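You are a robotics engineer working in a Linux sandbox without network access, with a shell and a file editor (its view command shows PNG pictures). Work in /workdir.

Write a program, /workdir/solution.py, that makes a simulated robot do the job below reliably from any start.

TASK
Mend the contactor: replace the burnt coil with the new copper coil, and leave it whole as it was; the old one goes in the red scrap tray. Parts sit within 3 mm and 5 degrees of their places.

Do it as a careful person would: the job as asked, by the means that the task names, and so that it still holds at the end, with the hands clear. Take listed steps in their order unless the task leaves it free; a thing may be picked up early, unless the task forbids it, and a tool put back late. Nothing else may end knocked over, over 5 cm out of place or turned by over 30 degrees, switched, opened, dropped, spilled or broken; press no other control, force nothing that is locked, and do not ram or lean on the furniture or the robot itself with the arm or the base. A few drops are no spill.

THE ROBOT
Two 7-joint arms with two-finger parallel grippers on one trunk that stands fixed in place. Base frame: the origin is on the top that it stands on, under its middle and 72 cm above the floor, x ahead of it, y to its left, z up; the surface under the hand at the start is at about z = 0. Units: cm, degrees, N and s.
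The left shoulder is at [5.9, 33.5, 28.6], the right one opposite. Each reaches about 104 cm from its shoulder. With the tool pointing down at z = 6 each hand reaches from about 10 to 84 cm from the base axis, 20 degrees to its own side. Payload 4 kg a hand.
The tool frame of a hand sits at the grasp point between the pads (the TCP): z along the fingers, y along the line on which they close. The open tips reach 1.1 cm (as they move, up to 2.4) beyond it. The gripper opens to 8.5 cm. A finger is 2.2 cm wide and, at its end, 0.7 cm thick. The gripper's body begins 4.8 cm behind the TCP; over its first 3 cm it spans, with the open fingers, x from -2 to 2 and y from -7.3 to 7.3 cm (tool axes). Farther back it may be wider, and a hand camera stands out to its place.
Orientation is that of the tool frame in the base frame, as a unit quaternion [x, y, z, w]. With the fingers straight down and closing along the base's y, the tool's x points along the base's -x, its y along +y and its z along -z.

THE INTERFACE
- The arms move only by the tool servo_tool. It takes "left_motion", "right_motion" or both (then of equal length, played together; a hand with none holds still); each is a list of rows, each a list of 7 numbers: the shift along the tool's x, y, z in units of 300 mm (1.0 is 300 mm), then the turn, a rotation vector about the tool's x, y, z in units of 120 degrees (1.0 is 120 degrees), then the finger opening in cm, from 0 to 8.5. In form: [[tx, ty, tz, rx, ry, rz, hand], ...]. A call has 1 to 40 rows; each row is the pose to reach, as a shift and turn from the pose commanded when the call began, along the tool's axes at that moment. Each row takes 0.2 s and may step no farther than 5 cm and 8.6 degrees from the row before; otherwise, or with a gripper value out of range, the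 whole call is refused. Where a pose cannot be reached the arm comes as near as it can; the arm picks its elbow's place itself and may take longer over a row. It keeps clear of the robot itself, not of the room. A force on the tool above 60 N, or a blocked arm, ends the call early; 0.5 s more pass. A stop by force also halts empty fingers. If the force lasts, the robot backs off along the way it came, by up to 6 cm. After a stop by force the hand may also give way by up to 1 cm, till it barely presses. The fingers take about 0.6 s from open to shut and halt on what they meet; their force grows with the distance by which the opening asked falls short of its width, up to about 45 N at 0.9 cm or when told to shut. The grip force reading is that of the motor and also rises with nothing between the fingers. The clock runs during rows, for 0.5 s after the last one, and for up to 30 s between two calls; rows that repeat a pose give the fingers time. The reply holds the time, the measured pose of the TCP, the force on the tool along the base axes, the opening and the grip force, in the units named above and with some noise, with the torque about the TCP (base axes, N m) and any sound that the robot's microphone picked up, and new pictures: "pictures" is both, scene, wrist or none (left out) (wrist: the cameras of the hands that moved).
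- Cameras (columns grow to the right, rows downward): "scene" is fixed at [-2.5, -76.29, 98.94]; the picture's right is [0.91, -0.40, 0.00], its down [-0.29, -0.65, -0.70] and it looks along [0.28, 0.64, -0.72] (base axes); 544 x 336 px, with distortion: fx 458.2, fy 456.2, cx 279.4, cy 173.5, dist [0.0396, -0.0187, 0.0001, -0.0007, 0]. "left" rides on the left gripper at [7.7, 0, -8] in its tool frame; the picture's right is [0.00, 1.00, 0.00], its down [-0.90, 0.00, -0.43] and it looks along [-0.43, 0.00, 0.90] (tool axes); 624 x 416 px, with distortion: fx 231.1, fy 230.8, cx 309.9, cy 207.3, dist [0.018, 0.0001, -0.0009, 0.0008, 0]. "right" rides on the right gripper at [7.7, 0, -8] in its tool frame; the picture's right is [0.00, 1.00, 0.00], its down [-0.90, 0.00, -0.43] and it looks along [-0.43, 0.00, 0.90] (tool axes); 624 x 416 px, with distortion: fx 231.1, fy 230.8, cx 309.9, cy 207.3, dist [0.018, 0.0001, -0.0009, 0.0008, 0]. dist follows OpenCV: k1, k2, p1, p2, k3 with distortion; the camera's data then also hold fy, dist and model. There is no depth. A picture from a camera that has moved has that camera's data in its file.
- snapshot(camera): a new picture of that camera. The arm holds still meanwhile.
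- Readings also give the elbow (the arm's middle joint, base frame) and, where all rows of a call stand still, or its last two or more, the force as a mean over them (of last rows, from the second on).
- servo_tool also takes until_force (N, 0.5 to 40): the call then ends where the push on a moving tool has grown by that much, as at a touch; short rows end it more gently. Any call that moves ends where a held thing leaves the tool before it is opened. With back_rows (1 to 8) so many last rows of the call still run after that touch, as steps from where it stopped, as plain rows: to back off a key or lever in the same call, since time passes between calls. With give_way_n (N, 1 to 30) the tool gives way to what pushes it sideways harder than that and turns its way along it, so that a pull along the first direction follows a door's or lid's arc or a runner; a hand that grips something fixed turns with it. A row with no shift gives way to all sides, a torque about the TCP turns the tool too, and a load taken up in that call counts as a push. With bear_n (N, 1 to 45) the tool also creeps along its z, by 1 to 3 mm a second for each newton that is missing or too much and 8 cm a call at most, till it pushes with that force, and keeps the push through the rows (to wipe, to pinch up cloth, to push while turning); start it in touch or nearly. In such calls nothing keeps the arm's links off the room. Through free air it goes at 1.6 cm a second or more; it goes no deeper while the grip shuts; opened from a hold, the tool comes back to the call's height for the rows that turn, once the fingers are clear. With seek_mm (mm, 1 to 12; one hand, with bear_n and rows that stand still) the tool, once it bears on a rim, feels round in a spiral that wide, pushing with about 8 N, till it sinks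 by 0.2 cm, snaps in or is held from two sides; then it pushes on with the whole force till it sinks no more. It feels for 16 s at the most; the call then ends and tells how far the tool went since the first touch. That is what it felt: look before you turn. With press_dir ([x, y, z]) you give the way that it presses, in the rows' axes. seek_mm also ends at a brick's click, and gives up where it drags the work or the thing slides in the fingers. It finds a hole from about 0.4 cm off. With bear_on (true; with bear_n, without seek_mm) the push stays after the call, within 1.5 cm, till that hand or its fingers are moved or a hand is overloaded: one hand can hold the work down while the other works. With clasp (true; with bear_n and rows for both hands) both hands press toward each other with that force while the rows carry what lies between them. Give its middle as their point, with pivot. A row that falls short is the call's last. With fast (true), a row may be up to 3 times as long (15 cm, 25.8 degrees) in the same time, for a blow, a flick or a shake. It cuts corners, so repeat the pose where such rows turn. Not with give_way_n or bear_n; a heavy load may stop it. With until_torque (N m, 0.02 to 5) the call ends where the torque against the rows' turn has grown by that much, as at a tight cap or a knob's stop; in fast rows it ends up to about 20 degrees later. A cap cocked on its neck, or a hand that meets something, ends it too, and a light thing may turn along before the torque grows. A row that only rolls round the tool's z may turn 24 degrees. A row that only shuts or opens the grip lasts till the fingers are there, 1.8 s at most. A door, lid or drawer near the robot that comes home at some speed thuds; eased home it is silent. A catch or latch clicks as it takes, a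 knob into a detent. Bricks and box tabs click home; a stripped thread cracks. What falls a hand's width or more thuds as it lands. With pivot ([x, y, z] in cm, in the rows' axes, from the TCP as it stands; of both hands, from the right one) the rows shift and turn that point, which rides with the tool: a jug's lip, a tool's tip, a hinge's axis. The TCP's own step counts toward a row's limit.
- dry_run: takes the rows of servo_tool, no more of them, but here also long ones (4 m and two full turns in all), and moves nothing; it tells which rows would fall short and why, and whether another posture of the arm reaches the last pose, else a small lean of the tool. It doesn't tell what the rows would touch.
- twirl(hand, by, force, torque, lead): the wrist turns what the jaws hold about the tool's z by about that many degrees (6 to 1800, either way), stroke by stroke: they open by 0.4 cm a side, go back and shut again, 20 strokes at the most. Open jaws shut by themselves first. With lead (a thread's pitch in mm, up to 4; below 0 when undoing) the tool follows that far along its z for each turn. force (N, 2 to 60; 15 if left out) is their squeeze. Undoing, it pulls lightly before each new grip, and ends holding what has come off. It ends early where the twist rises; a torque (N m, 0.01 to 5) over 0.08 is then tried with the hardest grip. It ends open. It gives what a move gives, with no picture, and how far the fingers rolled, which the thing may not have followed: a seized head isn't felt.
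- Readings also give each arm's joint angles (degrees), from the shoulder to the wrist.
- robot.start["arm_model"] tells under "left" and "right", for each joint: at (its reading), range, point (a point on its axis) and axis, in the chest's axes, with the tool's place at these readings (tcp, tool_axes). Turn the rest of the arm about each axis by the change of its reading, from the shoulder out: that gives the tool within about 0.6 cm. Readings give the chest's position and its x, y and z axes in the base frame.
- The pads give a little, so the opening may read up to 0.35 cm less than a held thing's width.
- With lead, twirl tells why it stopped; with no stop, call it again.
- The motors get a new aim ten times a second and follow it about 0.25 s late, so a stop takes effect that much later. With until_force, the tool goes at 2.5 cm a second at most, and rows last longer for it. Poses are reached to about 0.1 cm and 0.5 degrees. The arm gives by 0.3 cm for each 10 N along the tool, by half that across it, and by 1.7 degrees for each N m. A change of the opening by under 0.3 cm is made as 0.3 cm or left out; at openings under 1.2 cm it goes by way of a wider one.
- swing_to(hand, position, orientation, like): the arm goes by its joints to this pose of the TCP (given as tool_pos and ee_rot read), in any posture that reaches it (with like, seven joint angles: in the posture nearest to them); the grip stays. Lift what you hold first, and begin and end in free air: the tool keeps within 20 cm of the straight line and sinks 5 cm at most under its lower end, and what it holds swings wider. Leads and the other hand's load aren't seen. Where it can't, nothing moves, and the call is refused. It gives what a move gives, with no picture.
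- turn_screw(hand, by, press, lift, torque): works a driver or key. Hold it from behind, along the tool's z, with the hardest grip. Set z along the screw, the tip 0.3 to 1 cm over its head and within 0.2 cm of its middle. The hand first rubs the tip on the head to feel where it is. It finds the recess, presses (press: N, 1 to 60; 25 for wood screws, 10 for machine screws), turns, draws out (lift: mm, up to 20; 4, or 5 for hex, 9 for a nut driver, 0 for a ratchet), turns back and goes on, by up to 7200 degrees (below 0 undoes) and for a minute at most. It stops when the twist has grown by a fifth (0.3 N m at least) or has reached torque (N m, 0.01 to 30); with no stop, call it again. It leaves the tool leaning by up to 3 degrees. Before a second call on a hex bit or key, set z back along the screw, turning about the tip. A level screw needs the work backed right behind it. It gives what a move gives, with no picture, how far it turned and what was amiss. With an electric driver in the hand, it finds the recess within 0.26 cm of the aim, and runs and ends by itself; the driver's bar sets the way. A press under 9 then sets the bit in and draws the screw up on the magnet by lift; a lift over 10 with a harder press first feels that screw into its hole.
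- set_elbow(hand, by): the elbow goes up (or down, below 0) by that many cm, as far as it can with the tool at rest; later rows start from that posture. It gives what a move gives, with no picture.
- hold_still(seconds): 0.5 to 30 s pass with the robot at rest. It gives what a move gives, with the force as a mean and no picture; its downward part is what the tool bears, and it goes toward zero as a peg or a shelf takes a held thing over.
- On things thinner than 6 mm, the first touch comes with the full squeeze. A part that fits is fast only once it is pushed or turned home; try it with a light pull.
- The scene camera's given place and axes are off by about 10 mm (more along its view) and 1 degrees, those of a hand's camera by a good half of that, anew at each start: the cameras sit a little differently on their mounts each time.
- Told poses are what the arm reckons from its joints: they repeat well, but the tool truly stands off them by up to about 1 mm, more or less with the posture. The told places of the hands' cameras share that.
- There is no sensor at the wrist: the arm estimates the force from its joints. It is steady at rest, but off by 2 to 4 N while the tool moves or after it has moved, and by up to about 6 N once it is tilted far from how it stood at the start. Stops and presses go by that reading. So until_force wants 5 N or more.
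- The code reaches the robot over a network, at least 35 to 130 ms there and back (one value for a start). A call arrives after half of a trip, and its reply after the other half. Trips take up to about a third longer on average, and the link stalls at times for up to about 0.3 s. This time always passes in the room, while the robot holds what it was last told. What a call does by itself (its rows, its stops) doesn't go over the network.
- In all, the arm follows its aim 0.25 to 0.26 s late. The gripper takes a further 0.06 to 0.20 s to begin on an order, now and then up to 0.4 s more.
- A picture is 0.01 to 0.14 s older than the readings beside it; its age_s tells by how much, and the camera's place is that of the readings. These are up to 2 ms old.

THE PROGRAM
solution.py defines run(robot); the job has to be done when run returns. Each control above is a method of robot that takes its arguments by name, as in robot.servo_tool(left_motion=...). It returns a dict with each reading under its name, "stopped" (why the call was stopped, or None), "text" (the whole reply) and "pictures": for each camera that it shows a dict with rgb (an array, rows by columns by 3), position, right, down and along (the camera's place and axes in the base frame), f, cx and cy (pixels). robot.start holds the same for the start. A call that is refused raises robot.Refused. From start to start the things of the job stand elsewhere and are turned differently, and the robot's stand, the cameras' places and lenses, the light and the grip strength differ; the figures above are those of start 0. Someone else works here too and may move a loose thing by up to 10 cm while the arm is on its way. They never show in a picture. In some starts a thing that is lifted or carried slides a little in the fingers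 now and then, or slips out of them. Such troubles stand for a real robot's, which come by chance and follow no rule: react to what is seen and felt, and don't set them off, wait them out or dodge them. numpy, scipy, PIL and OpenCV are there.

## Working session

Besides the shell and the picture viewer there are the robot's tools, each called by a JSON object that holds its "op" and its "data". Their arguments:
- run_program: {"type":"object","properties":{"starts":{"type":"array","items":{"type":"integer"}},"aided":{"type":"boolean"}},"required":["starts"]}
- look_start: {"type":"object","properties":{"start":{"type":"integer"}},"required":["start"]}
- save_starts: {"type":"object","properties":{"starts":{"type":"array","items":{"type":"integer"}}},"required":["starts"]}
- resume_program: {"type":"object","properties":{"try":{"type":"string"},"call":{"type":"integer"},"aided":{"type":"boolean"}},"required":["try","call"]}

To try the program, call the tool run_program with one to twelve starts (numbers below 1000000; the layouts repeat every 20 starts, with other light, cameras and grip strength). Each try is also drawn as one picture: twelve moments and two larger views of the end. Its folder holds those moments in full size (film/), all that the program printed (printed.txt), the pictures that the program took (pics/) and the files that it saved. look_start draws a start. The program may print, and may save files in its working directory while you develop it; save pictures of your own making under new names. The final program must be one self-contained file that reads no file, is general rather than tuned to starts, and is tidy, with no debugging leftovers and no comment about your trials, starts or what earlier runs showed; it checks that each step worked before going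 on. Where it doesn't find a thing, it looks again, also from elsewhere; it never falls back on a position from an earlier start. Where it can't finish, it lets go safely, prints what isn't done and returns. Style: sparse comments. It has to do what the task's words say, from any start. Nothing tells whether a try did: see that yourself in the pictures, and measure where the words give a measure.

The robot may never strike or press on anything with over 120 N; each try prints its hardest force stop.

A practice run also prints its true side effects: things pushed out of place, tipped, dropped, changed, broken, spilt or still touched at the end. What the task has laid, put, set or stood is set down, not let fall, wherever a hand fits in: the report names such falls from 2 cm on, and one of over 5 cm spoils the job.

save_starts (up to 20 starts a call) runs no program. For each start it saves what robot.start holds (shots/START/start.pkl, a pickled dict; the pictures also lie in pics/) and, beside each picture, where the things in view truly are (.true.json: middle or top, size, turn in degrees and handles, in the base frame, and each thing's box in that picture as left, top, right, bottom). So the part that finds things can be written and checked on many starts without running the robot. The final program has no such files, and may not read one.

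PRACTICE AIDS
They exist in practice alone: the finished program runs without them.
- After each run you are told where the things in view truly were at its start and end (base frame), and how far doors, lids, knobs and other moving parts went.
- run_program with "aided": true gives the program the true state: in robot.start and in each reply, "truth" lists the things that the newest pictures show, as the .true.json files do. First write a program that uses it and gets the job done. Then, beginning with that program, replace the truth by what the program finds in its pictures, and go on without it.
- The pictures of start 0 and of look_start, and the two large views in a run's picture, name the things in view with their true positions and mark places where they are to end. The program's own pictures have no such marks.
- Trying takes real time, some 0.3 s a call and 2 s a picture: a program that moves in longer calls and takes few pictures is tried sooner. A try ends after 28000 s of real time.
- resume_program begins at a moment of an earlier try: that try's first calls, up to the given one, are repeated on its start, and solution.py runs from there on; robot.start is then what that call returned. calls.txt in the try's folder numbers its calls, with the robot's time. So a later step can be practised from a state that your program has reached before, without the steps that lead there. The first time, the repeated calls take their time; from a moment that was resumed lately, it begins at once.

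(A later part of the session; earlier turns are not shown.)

View /workdir/v/a.png

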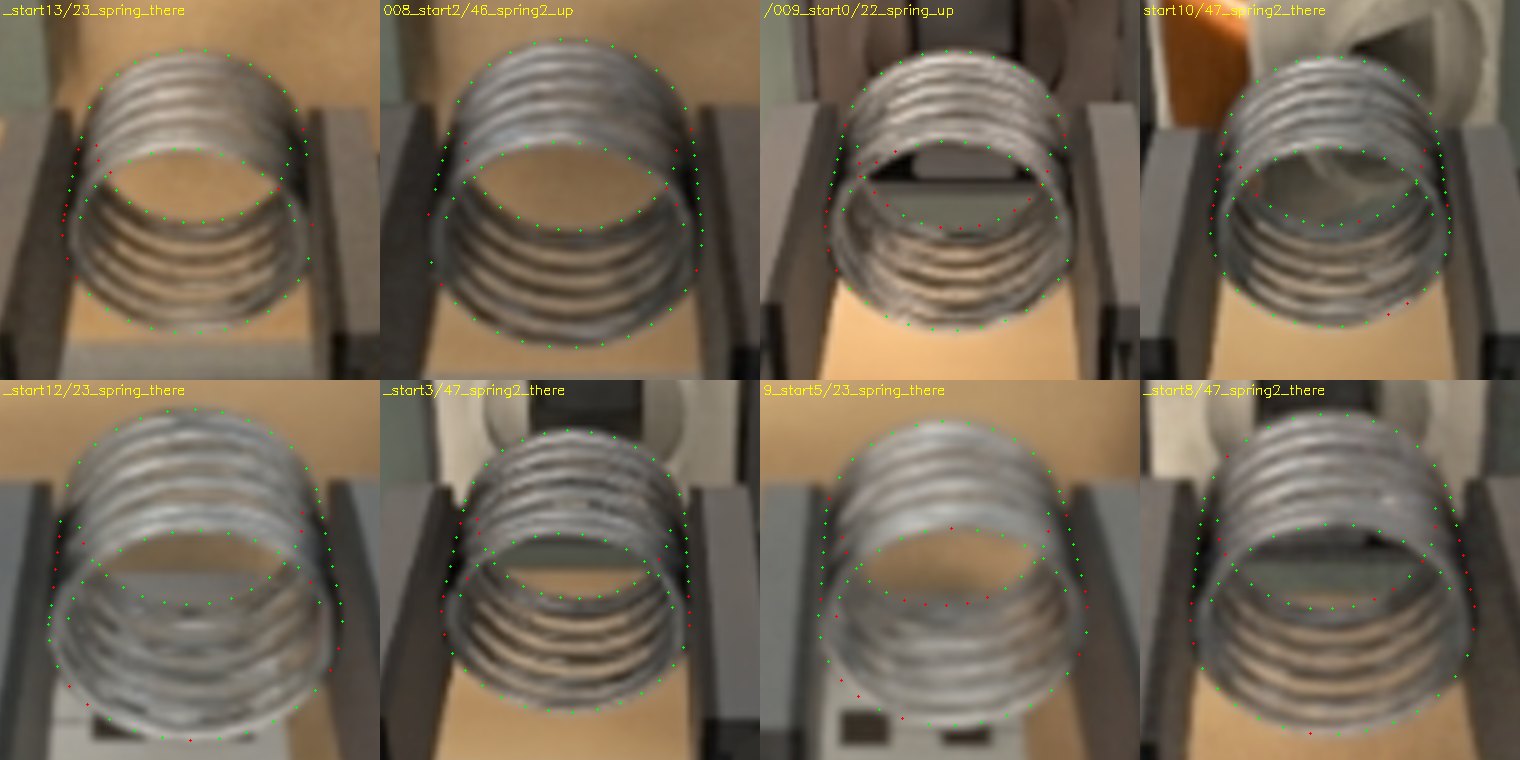

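```bash
cd /workdir && ls && wc -l src/*.py && cat src/00_head.py src/10_shapes.py
```

```text
dev
pics
runs
shots
solution.py
src
start0
v
   72 src/00_head.py
  171 src/10_shapes.py
  140 src/20_view.py
  101 src/25_find.py
  116 src/30_kin.py
  117 src/40_arm.py
   81 src/50_things.py
  236 src/60_bench.py
 1034 total
"""Replace a contactor's burnt coil. Lengths in cm, angles in degrees, forces in N."""
import collections
import functools
import itertools

import cv2
import numpy as np
from scipy.optimize import least_squares
from scipy.spatial.transform import Rotation

UP = np.array([0.0, 0.0, 1.0])
DOWN = np.diag([-1.0, 1.0, -1.0])


class Setback(Exception):
    """A step that went wrong and may be tried again after a new look."""


def turn(axis, degrees):
    return Rotation.from_euler(axis, degrees, degrees=True).as_matrix()


def from_vector(radians):
    return Rotation.from_rotvec(radians).as_matrix()


def to_vector(matrix):
    return Rotation.from_matrix(matrix).as_rotvec()


def angle_of(matrix):
    return np.degrees(np.linalg.norm(to_vector(matrix)))


def lean_of(axis):
    """The angle between a unit vector and the vertical."""
    return np.degrees(np.arccos(np.clip(axis[..., 2], -1, 1)))


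def unit(v):
    return v / np.maximum(np.linalg.norm(v, axis=-1, keepdims=True), 1e-9)


class Pose:
    def __init__(self, p=(0, 0, 0), R=None):
        self.p = np.array(p, float)
        self.R = np.eye(3) if R is None else np.array(R, float)

    def __matmul__(self, other):
        return Pose(self.p + self.R @ other.p, self.R @ other.R)

    def __add__(self, shift):
        return Pose(self.p + shift, self.R)

    def __call__(self, points):
        return np.asarray(points) @ self.R.T + self.p

    def inverse(self):
        return Pose(-self.R.T @ self.p, self.R.T)

    def at_height(self, z):
        return Pose([self.p[0], self.p[1], z], self.R)

    def backed(self, distance):
        return self + -distance * self.R[:, 2]

    def near(self, other, distance, degrees):
        return np.linalg.norm(self.p - other.p) < distance and angle_of(self.R @ other.R.T) < degrees


def pointing_down(p, yaw=0.0, pitch=0.0):
    return Pose(p, turn('z', yaw) @ DOWN @ turn('y', pitch))


# ---------------------------------------------------------------- shapes of the things

# Mean and spread of log(red/green), log(green/blue) and log(green), relative to the board's wood.
COLOURS = {
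    'wood': ([0.0, 0.0, -0.1], [0.05, 0.08, 0.45]),
    'green': ([-0.31, -0.28, -0.45], [0.04, 0.05, 0.35]),
    'dark': ([-0.21, -0.37, -1.4], [0.05, 0.06, 0.55]),
    'pale': ([-0.18, -0.29, 0.1], [0.06, 0.08, 0.35]),
    'copper': ([0.4, 0.45, -0.9], [0.17, 0.3, 0.5]),
    'burnt': ([-0.06, -0.26, -1.4], [0.06, 0.06, 0.55]),
    'red': ([1.0, -0.22, -1.0], [0.3, 0.1, 0.5]),
    'blue': ([-0.62, -0.9, -0.4], [0.15, 0.15, 0.4]),
}
WOOD = np.array([0.26, 0.41, 4.87])
BOARD_TOP = 0.9
PLATE_TOP = 1.64


def rectangle(x, y):
    return np.array([[x, y], [-x, y], [-x, -y], [x, -y]]) / 2


def circle(diameter, corners=28):
    angles = np.arange(corners) * 2 * np.pi / corners
    return diameter / 2 * np.column_stack([np.cos(angles), np.sin(angles)])


def rounded(x, y, radius):
    arc = radius * np.array([[1, 0], [0.87, 0.5], [0.5, 0.87], [0, 1]])
    return np.vstack([corner + arc @ turn('z', 90 * k)[:2, :2].T
                      for k, corner in enumerate(rectangle(x - 2 * radius, y - 2 * radius))])


def lattice(*ticks):
    return np.array(list(itertools.product(*ticks)), float)


class Shape:
    """Boxes that block sight and fingers, with samples of the edges and of the coloured skin."""

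    def __init__(self, spacing=0.3, opaque=True):
        self.spacing, self.opaque = spacing, opaque
        self.boxes = np.zeros((0, 2, 3))
        self.edges = np.zeros((0, 4, 3))
        self.creases = np.zeros(0, bool)
        self.skin = np.zeros((0, 2, 3))
        self.colours = np.zeros(0, int)

    @property
    def size(self):
        return np.ptp(self.boxes, axis=(0, 1))

    def paint(self, points, normal, colour):
        self.skin = np.concatenate([self.skin, [[point, normal] for point in points]])
        self.colours = np.r_[self.colours, [list(COLOURS).index(colour)] * len(points)]
        return self

    def box(self, x, y, low, high, colour=None, at=(0, 0)):
        corners = np.array([[-x / 2, -y / 2, low], [x / 2, y / 2, high]]) + [*at, 0]
        self.boxes = np.concatenate([self.boxes, [corners]])
        counts = np.round((corners[1] - corners[0]) / (2.5 * self.spacing)).astype(int)
        for axis, end in itertools.product(range(3), (0, 1)) if colour else ():
            ticks = [a + (b - a) * (np.arange(n) + 0.5) / max(n, 1) for a, b, n in zip(*corners, counts)]
            ticks[axis] = [corners[end, axis]]
            if all(len(row) for row in ticks):
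                self.paint(lattice(*ticks), (2 * end - 1) * np.eye(3)[axis], colour)
        return self

    def edge(self, a, b, face, other, crease):
        count = max(1, round(np.linalg.norm(b - a) / self.spacing))
        rows = [[a + (b - a) * (k + 0.5) / count, (b - a) / count, face, other] for k in range(count)]
        self.edges = np.concatenate([self.edges, rows])
        self.creases = np.r_[self.creases, [crease] * count]

    def prism(self, outline, low, high, parts='low high sides', crease=False, axes=np.eye(3)):
        """Edges of an outline swept along z; without crease they count only on the silhouette."""
        points = np.column_stack([outline, np.zeros(len(outline))]) @ axes.T
        up = axes[:, 2]
        faces = unit(np.cross(np.roll(points, -1, axis=0) - points, up))
        for k, (a, b) in enumerate(zip(points, np.roll(points, -1, axis=0))):
            if 'low' in parts:
                self.edge(a + low * up, b + low * up, faces[k], -up, crease)
            if 'high' in parts:
                self.edge(a + high * up, b + high * up, faces[k], up, crease)
            if 'sides' in parts:
                self.edge(a + low * up, a + high * up, faces[k], faces[k - 1], crease)
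        return self


def base_shape():
    shape = Shape(0.4).box(12.4, 15.0, 0, PLATE_TOP, 'green').prism(rectangle(12.42, 15.02), 0, PLATE_TOP)
    shape.box(9.2, 5.55, PLATE_TOP, 2.8, 'dark').prism(rectangle(9.22, 5.56), PLATE_TOP, 2.8)
    shape.box(7.6, 5.6, 2.8, 3.65, 'dark').prism(rectangle(7.6, 5.63), 2.8, 3.65, 'high sides')
    for x, width in ((-2.54, 0.73), (0, 1.39), (2.54, 0.73)):
        shape.box(width, 1.5, 3.65, 4.62, at=(x, 0))
        shape.prism(rectangle(width, 1.5) + [x, 0], 0, 4.62, 'high', crease=True)
    return shape.box(0.2, 4.9, 3.65, 4.7, at=(-3.3, 0)).box(0.2, 4.9, 3.65, 4.7, at=(3.3, 0))


def head_shape(shape, z=0.0):
    half = np.array([[3.81, -3.4], [3.81, 1.6], [2.09, 1.6], [2.09, 3.2]])
    profile = np.vstack([half, half[::-1] * [-1, 1]]) + [0, z]
    shape.box(7.6, 5.6, z - 3.4, z + 1.6, 'pale').box(4.18, 5.6, z + 1.6, z + 3.2, 'pale')
    shape.prism(profile, -2.8, 2.8, crease=True, axes=turn('x', 90))
    shape.box(0.94, 1.77, z + 3.2, z + 3.38, 'blue')
    return shape.prism(rectangle(0.94, 1.77), z + 3.2, z + 3.38, 'low high')


def coil_shape(flange, winding):
    shape = Shape(0.25)
    for low in (-1.6, 1.02):
        shape.box(3.8, 4.4, low, low + 0.16, flange).prism(rectangle(3.81, 4.41), low, low + 0.16, 'low high')
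    shape.box(3.55, 3.0, -1.44, 1.02, winding).box(2.4, 4.2, -1.44, 1.02, winding)
    shape.prism(rounded(3.55, 4.2, 0.78), -1.44, 1.02, 'low sides')
    shape.prism(rectangle(1.5, 1.7)[::-1], -1.6, 1.18, 'low high', crease=True)
    shape.prism(circle(3.37), 0, 1.6, 'high', crease=True)
    return shape.prism(circle(2.93)[::-1], 0, 1.6, 'high', crease=True)


def spring_shape():
    shape = Shape(0.25, opaque=False).box(2.7, 2.7, -1, 1)
    shape.prism(circle(2.67), -0.92, 0.92).prism(circle(2.46)[::-1], -0.89, 0.89, 'low high')
    return shape.paint([[*point, z] for point in circle(2.56, 12) for z in (-0.7, 0, 0.7)], [0, 0, 0], 'pale')


def tray_shape():
    shape = Shape(0.5).box(9.4, 12.4, 0, 0.4, 'red')
    for side in (-1, 1):
        shape.box(0.5, 12.0, 0, 2.0, 'red', at=(4.65 * side, 0)).box(9.0, 0.5, 0, 2.0, 'red', at=(0, 6.15 * side))
    return shape.prism(rounded(10.07, 13.1, 0.85), 0, 1.97, 'high').prism(rounded(9.85, 12.85, 0.6), 0, 2, 'low')


def clearance(shape, pose, other, place):
    """The distance between the boxes of two things, at least; below 0 where they overlap."""
    crossed = np.cross(pose.R.T[:, None], place.R.T).reshape(9, 3)
    axes = unit(np.vstack([pose.R.T, place.R.T, crossed[np.linalg.norm(crossed, axis=1) > 0.05]])).T
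    (middles, halves), (others, widths) = (
        (at(boxes.mean(axis=1)) @ axes, np.ptp(boxes, axis=1) @ np.abs(at.R.T @ axes) / 2)
        for boxes, at in ((shape.boxes, pose), (other.boxes, place)))
    return (np.abs(middles[:, None] - others) - halves[:, None] - widths).max(axis=2).min()


def fingertip(gap):
    """How far the fingers reach beyond the TCP."""
    return np.sqrt(5.715 ** 2 - (gap / 2 - 0.49) ** 2) - 3.2


@functools.lru_cache
def gripper(gap, whole=False):
    tip, shape = fingertip(gap), Shape()
    for side in (-1, 1):
        shape.box(2.2, 0.7, tip - 3.8, tip, at=(0, side * (gap / 2 + 0.35)))
        shape.box(1.6, 0.6, tip - 4.0, tip - 1.6, at=(0, side * (gap / 2 + 1.0)))
        shape.box(1.6, 1.3, tip - 5.5, tip - 2.7, at=(0, side * (gap / 2 + 1.35)))
        shape.box(3.9, 3.4, tip - 7.5, tip - 4.0, at=(0, side * (gap / 2 + 1.6)))
    shape.box(4.0, 13.0, -10.0, -5.5)
    if whole:
        shape.box(8.0, 8.0, -16, -7.5).box(11.0, 11.0, -36, -16).box(7.0, 5.0, -12, -6.5, at=(7, 0))
    return shape


BASE, HEAD = base_shape(), head_shape(Shape(0.35))
CONTACTOR = head_shape(base_shape(), 7.05)
NEW_COIL, BURNT_COIL = coil_shape('pale', 'copper'), coil_shape('burnt', 'burnt')
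SPRING, TRAY = spring_shape(), tray_shape()
BOARD = Shape(1.5).box(26.0, 74.0, -BOARD_TOP, 0, 'wood').prism(rectangle(26.0, 74.0), -BOARD_TOP, 0, 'low high')
DESK = Shape().box(300, 300, -5, 0)
TRUNK = Shape().box(22, 26, 0, 45)
LEAFLET = Shape().box(10, 120, -5, 29, at=(5, 0))
```

```bash
cd /workdir && cat src/20_view.py src/25_find.py
```

```text
# ---------------------------------------------------------------- pictures

DIRECTIONS = 8


def blocked(points, eye, shape, pose):
    """Which of the points a thing hides from the eye."""
    back = pose.inverse()
    start = back(points)[:, None]
    ray = back(eye) - start
    ray[np.abs(ray) < 1e-9] = 1e-9
    a, b = (shape.boxes[:, 0] + 0.025 - start) / ray, (shape.boxes[:, 1] - 0.025 - start) / ray
    enter, leave = np.minimum(a, b).max(axis=2), np.maximum(a, b).min(axis=2)
    return ((enter < leave) & (leave > 0) & (enter < 1)).any(axis=1)


def sample(image, pixels):
    grid = pixels.astype(np.float32).reshape(len(pixels), -1, 2)
    return cv2.remap(image, grid, None, cv2.INTER_LINEAR, borderMode=cv2.BORDER_REPLICATE)


def edge_strength(slope, brightness):
    return np.clip((slope / np.sqrt(np.maximum(brightness, 0) + 4) - 0.16) / 0.7, 0, 1)


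class Mount:
    """How a camera truly sits, as a shift and a turn from its told place."""

    def __init__(self):
        self.error = np.zeros(6)
        self.pose = Pose()

    def correct(self, step):
        self.error = self.error + step
        self.pose = Pose(self.error[:3], from_vector(self.error[3:]))


class View:
    """An undistorted picture from a hand's camera."""

    def __init__(self, picture, mount, tool, gap):
        self.mount, self.fingers = mount, (gripper(gap), tool)
        axes = np.column_stack([picture[name] for name in ('right', 'down', 'along')])
        self.told = Pose(picture['position'], Rotation.from_matrix(axes).as_matrix())
        self.focal = np.array([picture['f'], picture.get('fy', picture['f'])])
        self.centre = np.array([picture['cx'], picture['cy']])
        self.size = np.array(picture['rgb'].shape[1::-1])
        lens = np.vstack([np.column_stack([np.diag(self.focal), self.centre]), [0, 0, 1]])
        warp = cv2.initUndistortRectifyMap(lens, np.array(picture.get('dist', [0.0] * 5), float), None, lens,
                                           tuple(map(int, self.size)), cv2.CV_32FC1)
        rgb = cv2.remap(picture['rgb'].astype(np.float32), *warp, cv2.INTER_CUBIC, borderMode=cv2.BORDER_REPLICATE)
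        self.rgb = np.maximum(cv2.GaussianBlur(rgb, (0, 0), 0.6), 0)
        self.tones = self.rgb @ np.array([[1 / 3, 1.5, 0], [1 / 3, -1.5, 1.2], [1 / 3, 0, -1.2]], np.float32)

    @property
    def camera(self):
        return self.told @ self.mount.pose

    def maps(self):
        """Per pixel: how well it fits each colour, and how near an edge of each direction runs."""
        logs = np.log(cv2.GaussianBlur(self.rgb, (0, 0), 0.8) + 6)
        tint = logs @ np.array([[1, 0, 0], [-1, 1, 1], [0, -1, 0]], np.float32)
        wooden = (np.abs(tint - WOOD) < [0.12, 0.16, 0.8]).all(axis=2)
        tint -= np.median(tint[wooden], axis=0) if wooden.sum() > 2000 else WOOD
        odds = np.dstack([(1 + (((tint - mean) / spread) ** 2).sum(axis=2) / 8) ** -5.5
                          for mean, spread in np.array(list(COLOURS.values()), np.float32)])
        colours = odds / (odds.sum(axis=2, keepdims=True) + 1e-4)
        dx, dy = (cv2.Sobel(self.tones, -1, *order, scale=1 / 8) for order in ((1, 0), (0, 1)))
        xx, xy, yy = (dx * dx).sum(axis=2), (dx * dy).sum(axis=2), (dy * dy).sum(axis=2)
        strength = edge_strength(np.sqrt(xx + yy), self.tones[..., 0])
        angle = np.arctan2(2 * xy, xx - yy) / 2
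        edges = np.dstack([strength * np.cos(angle - k * np.pi / DIRECTIONS) ** 8 for k in range(DIRECTIONS)])
        edges = cv2.GaussianBlur(cv2.dilate(edges, np.ones((3, 3))), (0, 0), 1.5)
        return np.dstack([colours, edges]).astype(np.float16)

    def project(self, points):
        camera = self.camera
        local = (points - camera.p) @ camera.R
        return local[..., :2] / np.maximum(local[..., 2:], 0.1) * self.focal + self.centre

    def read(self, points, layers):
        """The maps' values at the points; nan outside the picture."""
        pixels = np.rint(self.project(points)).astype(int)
        inside = np.clip(pixels, 0, self.size - 1)
        values = self.maps[inside[..., 1], inside[..., 0], layers].astype(np.float32)
        return np.where((pixels == inside).all(axis=-1), values, np.nan)

    def shows(self, points, things):
        pixels = self.project(points)
        seen = ((pixels > 4) & (pixels < self.size - 5)).all(axis=-1)
        for shape, pose in [*things, self.fingers]:
            seen[seen] = ~blocked(points[seen], self.camera.p, shape, pose)
        return seen

    def outline(self, shape, pose, others):
        """The visible edge samples: their numbers, their normals in the picture and their lengths."""
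        points = pose(shape.edges[:, 0])
        facing = np.einsum('nfk,nk->nf', shape.edges[:, 2:] @ pose.R.T, self.camera.p - points) > 0
        index = np.flatnonzero(facing.any(axis=1) & (shape.creases | ~facing.all(axis=1)))
        index = index[self.shows(points[index], [(shape, pose)] * shape.opaque + list(others))]
        along = self.project(points[index] + shape.edges[index, 1] @ pose.R.T) - self.project(points[index])
        return index, unit(along)[:, ::-1] * [1, -1], np.linalg.norm(along, axis=1)

    def skin(self, shape, pose, others):
        """The visible skin samples: their places, their colours and how squarely they are seen."""
        points, normals = pose(shape.skin[:, 0]), shape.skin[:, 1] @ pose.R.T
        facing = np.where(normals.any(axis=1), (normals * unit(self.camera.p - points)).sum(axis=1), 1)
        seen = facing > 0.1
        seen[seen] = self.shows(points[seen], [(shape, pose)] * shape.opaque + list(others))
        return points[seen], shape.colours[seen], facing[seen]

    def match(self, shape, pose, others, reach):
        """For the visible edge samples, the likeliest edges of the picture within reach pixels."""
        index, normals, lengths = self.outline(shape, pose, others)
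        pixels = self.project(pose(shape.edges[index, 0]))
        if not len(index):
            return index, normals, pixels, lengths, lengths
        steps = np.arange(-reach - 1, reach + 1.01, 0.5)
        lines = pixels[:, None] + steps[:, None] * normals[:, None]
        along = (normals[:, ::-1] * [1, -1])[:, None]
        profile = sum(sample(self.tones, lines + side * along) for side in (-1, 0, 1)) / 3
        slope = np.linalg.norm(profile[:, 2:] - profile[:, :-2], axis=2)
        before, peak, after = slope[:, :-2], slope[:, 1:-1], slope[:, 2:]
        merit = np.sqrt(peak) * ((peak >= before) & (peak > after)) / (1 + 2 * (steps[2:-2] / reach) ** 2)
        best = np.arange(len(index)), merit.argmax(axis=1)
        bend = np.minimum(before[best] + after[best] - 2 * peak[best], -1e-6)
        offset = steps[2:-2][best[1]] + np.clip(0.25 * (before[best] - after[best]) / bend, -0.25, 0.25)
        strength = edge_strength(peak[best], profile[:, 2:-2, 0][best]) * (merit[best] > 0)
        return index, normals, pixels + offset[:, None] * normals, strength, lengths

    def misses(self, points, normals, targets):
        """Distances of the points from their edges in pixels, and how a shift changes them."""
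        camera = self.camera
        local = (points - camera.p) @ camera.R
        scaled = normals * self.focal / local[:, 2:]
        slopes = np.column_stack([scaled, -(scaled * local[:, :2]).sum(axis=1) / local[:, 2]])
        return ((self.project(points) - targets) * normals).sum(axis=1), slopes @ camera.R.T


# ---------------------------------------------------------------- finding things in pictures

# How far a fit may stray from its first guess: shifts in cm, turns in radians.
RESTING = np.array([10, 10, 0.003, 1e-4, 1e-4, 1])
UPRIGHT = np.array([10, 10, 10, 0.01, 0.01, 1])
FREE = np.array([10, 10, 10, 1, 1, 1])
MOUNT_SPREAD = np.array([0.5, 0.5, 0.9, 0.012, 0.012, 0.012])


def fit(shape, pose, views, others=(), spread=RESTING, reaches=(7, 5, 3, 2, 1.5), axes=np.eye(3), mount=None):
    """Moves a shape, and if given the camera's mount, till its edges lie on those in the pictures."""
    count = 12 if mount else 6
    stiffness = np.r_[spread, MOUNT_SPREAD][:count] ** -2.0
    damping = np.tile([1, 1, 1, 4, 4, 4], 2)[:count] * (0.5 if mount else 10)
    moved = np.zeros(6)
    for reach in reaches:
        matches = [view.match(shape, pose, others, reach) for view in views]
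        for _ in range(3):
            curvature = np.diag(stiffness + damping)
            pull = stiffness * np.r_[moved, mount.error if mount else []]
            for view, (index, normals, targets, strength, lengths) in zip(views, matches):
                points, camera = pose(shape.edges[index, 0]), view.camera
                miss, slope = view.misses(points, normals, targets)
                rows = np.hstack([slope @ axes, np.cross(points - pose.p, slope) @ axes, -slope @ camera.R,
                                  -np.cross(points - camera.p, slope) @ camera.R])[:, :count]
                weights = strength * np.minimum(lengths / 3, 1) / (1 + (miss / (0.3 * reach)) ** 2)
                curvature += (rows.T * weights) @ rows
                pull += rows.T @ (weights * miss)
            step = -np.linalg.solve(curvature, pull)
            moved += step[:6]
            pose = Pose(pose.p + axes @ step[:3], from_vector(axes @ step[3:6]) @ pose.R)
            if mount:
                mount.correct(step[6:])
    return pose


class Sighting:
    """A pose, with how far the edges and colours in the pictures bear it out."""

    def __init__(self, shape, pose, views, others=()):
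        self.pose, self.length = pose, 1e-6
        hits, area, coloured = 0.0, 1e-6, 0.0
        for view in views:
            index, normals, targets, strength, lengths = view.match(shape, pose, others, 3)
            miss = view.misses(pose(shape.edges[index, 0]), normals, targets)[0]
            hits += lengths @ (strength * np.exp(-miss ** 2))
            self.length += lengths.sum()
            points, colours, facing = view.skin(shape, pose, others)
            coloured += facing @ view.read(points, colours)
            area += facing.sum()
        self.edges, self.colour = hits / self.length, coloured / area
        self.merit = self.length * (self.edges + 0.5 * self.colour - 0.7)
        self.sure = bool(self.edges > 0.42 and self.colour > 0.45 and self.length > 50)


def seeds(shape, places, views, others, count):
    """The places around which the pictures show most of the shape's colours along with edges."""
    cloud = lattice(*[(-1, 0, 1)] * 3) * 0.3 * shape.size.clip(max=12)
    points = (places[:, None] + cloud).reshape(-1, 3)
    scores = []
    for view in views:
        seen = view.shows(points, others)
        colour, edges = np.zeros((2, len(points)))
        colour[seen] = view.read(points[seen, None], np.unique(shape.colours)).sum(axis=1)
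        edges[seen] = view.read(points[seen, None], len(COLOURS) + np.arange(DIRECTIONS)).max(axis=1)
        seen, colour, edges = (values.reshape(len(places), -1).sum(axis=1) for values in (seen, colour, edges))
        scores.append([colour * np.minimum(edges / (seen + 1e-6) / 0.25, 1), seen])
    total, seen = np.sum(scores, axis=0)
    score, found = total / (seen + 0.5 * len(cloud)), []
    while len(found) < count and score.max() > 0.1:
        found.append(places[score.argmax()])
        score[np.linalg.norm(places - found[-1], axis=1) < 0.3 * shape.size.max() + 1.5] = 0
    return found


def sweep(shape, pose, shifts, views, others):
    """The best of the shifted poses by the pictures' coarse maps, with its score."""
    score = np.zeros(len(shifts))
    for view in views:
        index, normals, lengths = view.outline(shape, pose, others)
        index, normals, lengths = index[::2], normals[::2], 2 * lengths[::2]
        turns = np.rint(np.arctan2(normals[:, 1], normals[:, 0]) / np.pi * DIRECTIONS).astype(int)
        points, colours, facing = view.skin(shape, pose, others)
        values = view.read(np.vstack([pose(shape.edges[index, 0]), points]) + shifts[:, None],
                           np.r_[len(COLOURS) + turns % DIRECTIONS, colours])
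        score += np.nan_to_num(values - 0.4) @ np.r_[lengths, facing * lengths.sum() / (facing.sum() + 1e-6)]
    return score.max(), pose + shifts[score.argmax()]


def search(shape, guesses, shifts, views, others=(), spread=RESTING, tries=6):
    """The best sighting that the guessed poses lead to."""
    ranked = sorted((sweep(shape, guess, shifts, views, others) for guess in guesses), key=lambda item: -item[0])
    return max((Sighting(shape, fit(shape, pose, views, others, spread), views, others) for _, pose in ranked[:tries]),
               key=lambda sighting: sighting.merit, default=None)


def shifts_within(across, step=0.4, up=0.0):
    ticks, heights = (step * np.arange(-round(span / step), round(span / step) + 1) for span in (across, up))
    return lattice(ticks, ticks, heights)
```

```bash
cd /workdir && cat src/30_kin.py src/40_arm.py
```

```text
# ---------------------------------------------------------------- arm postures

ELBOW_HEIGHT = 50.0
SHELF_UNDERSIDE = 67.5
USUAL_POSTURE = np.array([-10.0, 55.0, -80.0, 110.0, 55.0, 75.0, 60.0])


class Kinematics:
    """The joint model of one arm, used to keep its elbow out and below the wall shelf."""

    def __init__(self, start, side):
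        model = start['arm_model'][side]
        chest = Pose(start['chest position'], np.array(start['chest axes']).T)
        self.outward = 1 if side == 'left' else -1
        self.at = np.array(model['at'])
        self.points = chest(model['point'])
        self.axes = unit(np.array(model['axis']) @ chest.R.T)
        self.tool = chest @ Pose(model['tcp'], np.array(model['tool_axes']).T)
        self.limits = np.array(model['range']).T + [[3], [-3]]
        self.shoulder = self.points[1]
        self.upper, self.fore, self.hand = np.linalg.norm(
            np.diff([*self.points[1::2], self.tool.p], axis=0), axis=1)

    def forward(self, joints):
        """Tool positions, tool axes, elbows and wrists for rows of joint angles."""
        turns = np.radians(np.atleast_2d(joints) - self.at)
        R, t, places = np.tile(np.eye(3), (len(turns), 1, 1)), np.zeros((len(turns), 3)), []
        for point, axis, angle in zip(self.points, self.axes, turns.T):
            places.append(R @ point + t)
            R = R @ from_vector(angle[:, None] * axis)
            t = places[-1] - R @ point
        return R @ self.tool.p + t, R @ self.tool.R, places[3], places[5]

    def pose(self, joints):
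        p, R, _, _ = self.forward(joints)
        return Pose(p[0], R[0])

    def elbow_for(self, pose, swivel=None):
        reach = pose.p - self.hand * pose.R[:, 2] - self.shoulder
        length = min(np.linalg.norm(reach), self.upper + self.fore - 0.1)
        along = unit(reach)
        run = (self.upper ** 2 - self.fore ** 2 + length ** 2) / (2 * length)
        centre, radius = self.shoulder + run * along, np.sqrt(max(self.upper ** 2 - run ** 2, 1))
        up = unit(UP - along[2] * along)
        if swivel is None:
            swivel = np.arccos(np.clip((ELBOW_HEIGHT - centre[2]) / (radius * up[2]), -0.3, 0.9))
        side = self.outward * np.cross(up, along)
        return centre + radius * (np.cos(swivel) * up + np.sin(swivel) * side)

    def solve(self, pose, seed=USUAL_POSTURE, swivel=None):
        """Joint angles for a tool pose, or None where it is out of reach."""
        elbow = self.elbow_for(pose, swivel)

        def errors(joints):
            p, R, elbows, _ = self.forward(joints)
            return np.hstack([p - pose.p, 30 * to_vector(R @ pose.R.T), 0.05 * (elbows - elbow)])

        def slopes(joints):
            rows = errors(joints + np.vstack([np.zeros(7), 1e-3 * np.eye(7)]))
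            return (rows[1:] - rows[0]).T / 1e-3

        low, high = self.limits.copy()
        low[6], high[6] = -540, 540
        joints = least_squares(lambda q: errors(q)[0], np.clip(seed, low + 1, high - 1), slopes,
                               bounds=(low, high), max_nfev=40, ftol=1e-4).x
        joints[6] = (joints[6] + 180) % 360 - 180
        left = errors(joints)[0]
        if np.linalg.norm(left[:6]) > 0.15 or abs(joints[6]) > self.limits[1, 6]:
            return None
        return joints

    def posture(self, pose):
        joints = self.solve(pose)
        if joints is None:
            return None
        elbow = self.forward(joints)[2][0]
        return joints if 38 < elbow[2] < ELBOW_HEIGHT + 5 else None

    def way_out(self, joints, goal):
        """Postures that lead from any posture to the usual one at goal, never nearer to the shelf."""
        edges = np.arange(25.0, 45.0, 2.5)[:, None]

        def room(places):
            return np.hypot(np.maximum(edges - places[:, 0], 0),
                            np.maximum(SHELF_UNDERSIDE - places[:, 2], 0))

        (tcp0,), (R0,), elbow0, wrist0 = self.forward(joints)

        def cost(a, b):
            share = np.linspace(0, 1, 25)[:, None]
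            tcp, R, elbow, wrist = self.forward(a + share * (b - a))
            stray = np.linalg.norm(tcp - tcp[0] - share * (tcp[-1] - tcp[0]), axis=1)
            faults = [3 * (np.minimum(room(elbow0), 10) - room(elbow)),
                      3 * (np.minimum(room(wrist0), 9) - room(wrist)),
                      min(tcp[0, 2], tcp[-1, 2]) - 3 - tcp[:, 2],
                      tcp[:, 0] - max(tcp0[0], 36) - 0.5,
                      min(self.outward * tcp0[1], 20) - self.outward * tcp[:, 1],
                      min(self.outward * elbow0[0, 1], 10) - self.outward * elbow[:, 1],
                      18 - np.linalg.norm((tcp - self.shoulder)[:, :2], axis=1),
                      45 - elbow[:, 2], stray - 12, 20 * (R[:, 2, 2] + 0.85)]
            return sum(np.maximum(f, 0).max() ** 2 for f in faults) + 0.003 * np.abs(b - a).max()

        def stations(share):
            pose = Pose(tcp0 + share * (goal.p - tcp0), R0)
            found = [self.solve(pose, seed, swivel) for swivel in np.radians(np.arange(-75, 76, 15))
                     for seed in ([joints, USUAL_POSTURE] if swivel > 0 else [joints])]
            return [q for q in found if q is not None]

        best = [(0.0, [np.array(joints)])]
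        for layer in (stations(0), stations(0.2), stations(0.5), stations(1), [self.posture(goal)]):
            longer = [min(((total + cost(way[-1], q) + 0.05, way + [q]) for total, way in best),
                          key=lambda item: item[0]) for q in layer]
            best += longer
        return best[-1][1][1:]


# ---------------------------------------------------------------- moving an arm

class Arm:
    def __init__(self, robot, side):
        self.robot, self.side = robot, side
        self.model, self.mount = Kinematics(robot.start, side), Mount()
        self.outward = self.model.outward
        self.doorstep = pointing_down([28, 38 * self.outward, 22])
        self.reply = robot.start
        self.aim = self.pose
        self.opening = 8.5
        self.parked = False
        self.load = self.in_hand = self.gripped = None

    def reading(self, name):
        return self.reply[f'{self.side}_{name}']

    @property
    def pose(self):
        return Pose(self.reading('tool_pos'), Rotation.from_quat(self.reading('ee_rot')).as_matrix())

    @property
    def gap(self):
        return self.reading('finger_gap')

    def heard(self, sound):
        return any(line.startswith('heard') and sound in line for line in self.reply['text'].splitlines())

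    def call(self, control, goal=None, **arguments):
        """Runs a control, keeps track of the load, and tells why it was stopped, if it was."""
        try:
            self.reply = getattr(self.robot, control)(**arguments)
        except self.robot.Refused as refusal:
            raise Setback(f'a move was refused: {refusal}') from refusal
        stopped = self.reply['stopped']
        if goal:
            self.aim, self.parked = self.pose if stopped else goal, False
        if self.load:
            part = self.load
            part.pose = self.pose @ self.in_hand
            if 'left the tool' in (stopped or '') or self.gap < self.gripped - 0.3:
                self.load = None
                part.lose()
                raise Setback(f'the {part.name} slipped out of the fingers')
        return stopped

    def look(self):
        self.call('snapshot', camera=self.side)
        return View(self.reply['pictures'][self.side], self.mount, self.pose, self.gap)

    def move(self, goal=None, opening=None, step=2.0, hold=1, **options):
        goal = goal or self.aim
        if opening is not None:
            self.opening = min(opening, 8.5)
        way = self.aim.inverse() @ goal
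        spin = np.degrees(to_vector(way.R))
        count = int(np.clip(np.ceil(max(np.linalg.norm(way.p) / step, np.linalg.norm(spin) / 6)), 1, 40 - hold))
        rows = [[*map(float, np.r_[way.p / 30, spin / 120] * min(k + 1, count) / count), float(self.opening)]
                for k in range(count + hold)]
        return self.call('servo_tool', goal, **{f'{self.side}_motion': rows}, **options)

    def glide(self, goal, **options):
        """A straight move that should meet nothing."""
        if not self.aim.near(goal, 0.01, 0.1) and (self.move(goal, **options) or not self.pose.near(goal, 0.7, 3)):
            raise Setback(f'the {self.side} hand did not get to where it was sent')

    def press(self, force, **options):
        """Bears straight down from where the tool is."""
        self.move(hold=6, bear_n=force, press_dir=(-UP @ self.aim.R).tolist(), **options)
        self.aim = self.pose

    def swing(self, goal, posture):
        try:
            stopped = self.call('swing_to', goal, hand=self.side, position=goal.p.tolist(), like=posture.tolist(),
                                orientation=Rotation.from_matrix(goal.R).as_quat().tolist())
        except Setback as setback:
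            if not isinstance(setback.__cause__, self.robot.Refused):
                raise
            stopped = self.move(goal)
        if stopped:
            raise Setback(f'the {self.side} arm was stopped on its way')

    def between(self, start, goal):
        """Poses along the straight way, turning round the side on which the wrist has room."""
        a, b = (Rotation.from_matrix(pose.R @ DOWN).as_euler('ZYX', degrees=True) for pose in (start, goal))
        for angles in a, b:
            angles[0] = self.outward * ((self.outward * angles[0] + 100) % 360 - 100)
        count = 2 + int(np.linalg.norm(goal.p - start.p) / 2.5 + np.abs(b - a).max() / 20)
        return [Pose(start.p + share * (goal.p - start.p),
                     Rotation.from_euler('ZYX', a + share * (b - a), degrees=True).as_matrix() @ DOWN)
                for share in np.linspace(0, 1, count)]

    def straight(self, a, b):
        share = np.linspace(0, 1, 9)[:, None]
        tcp, R, elbow, _ = self.model.forward(a + share * (b - a))
        stray = tcp - tcp[0] - share * (tcp[-1] - tcp[0])
        lean = R[:, :, 2] - unit(R[0, :, 2] + share * (R[-1, :, 2] - R[0, :, 2]))
        return (np.abs(stray).max() < 1.0 and stray[:, 2].min() > -0.4 and np.abs(lean).max() < 0.08
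                and np.abs(b - a).max() < 120 and elbow[:, 2].max() < max(elbow[0, 2], ELBOW_HEIGHT + 5) + 0.5)

    def travel(self, goal):
        """Goes along the straight way in swings, which keep the arm in its usual posture."""
        stops = [(pose, self.model.posture(pose)) for pose in self.between(self.aim, goal)]
        if stops[-1][1] is None:
            raise Setback(f'the {self.side} hand cannot reach {goal.p.round(1)}')
        stops = [stop for stop in stops if stop[1] is not None]
        while stops:
            now = np.array(self.reading('joint angles'))
            k = max(i for i, (_, posture) in enumerate(stops) if i == 0 or self.straight(now, posture))
            self.swing(*stops[k])
            stops = stops[k + 1:]

    def unfold(self):
        for posture in self.model.way_out(np.array(self.reading('joint angles')), self.doorstep):
            self.swing(self.model.pose(posture), posture)
```

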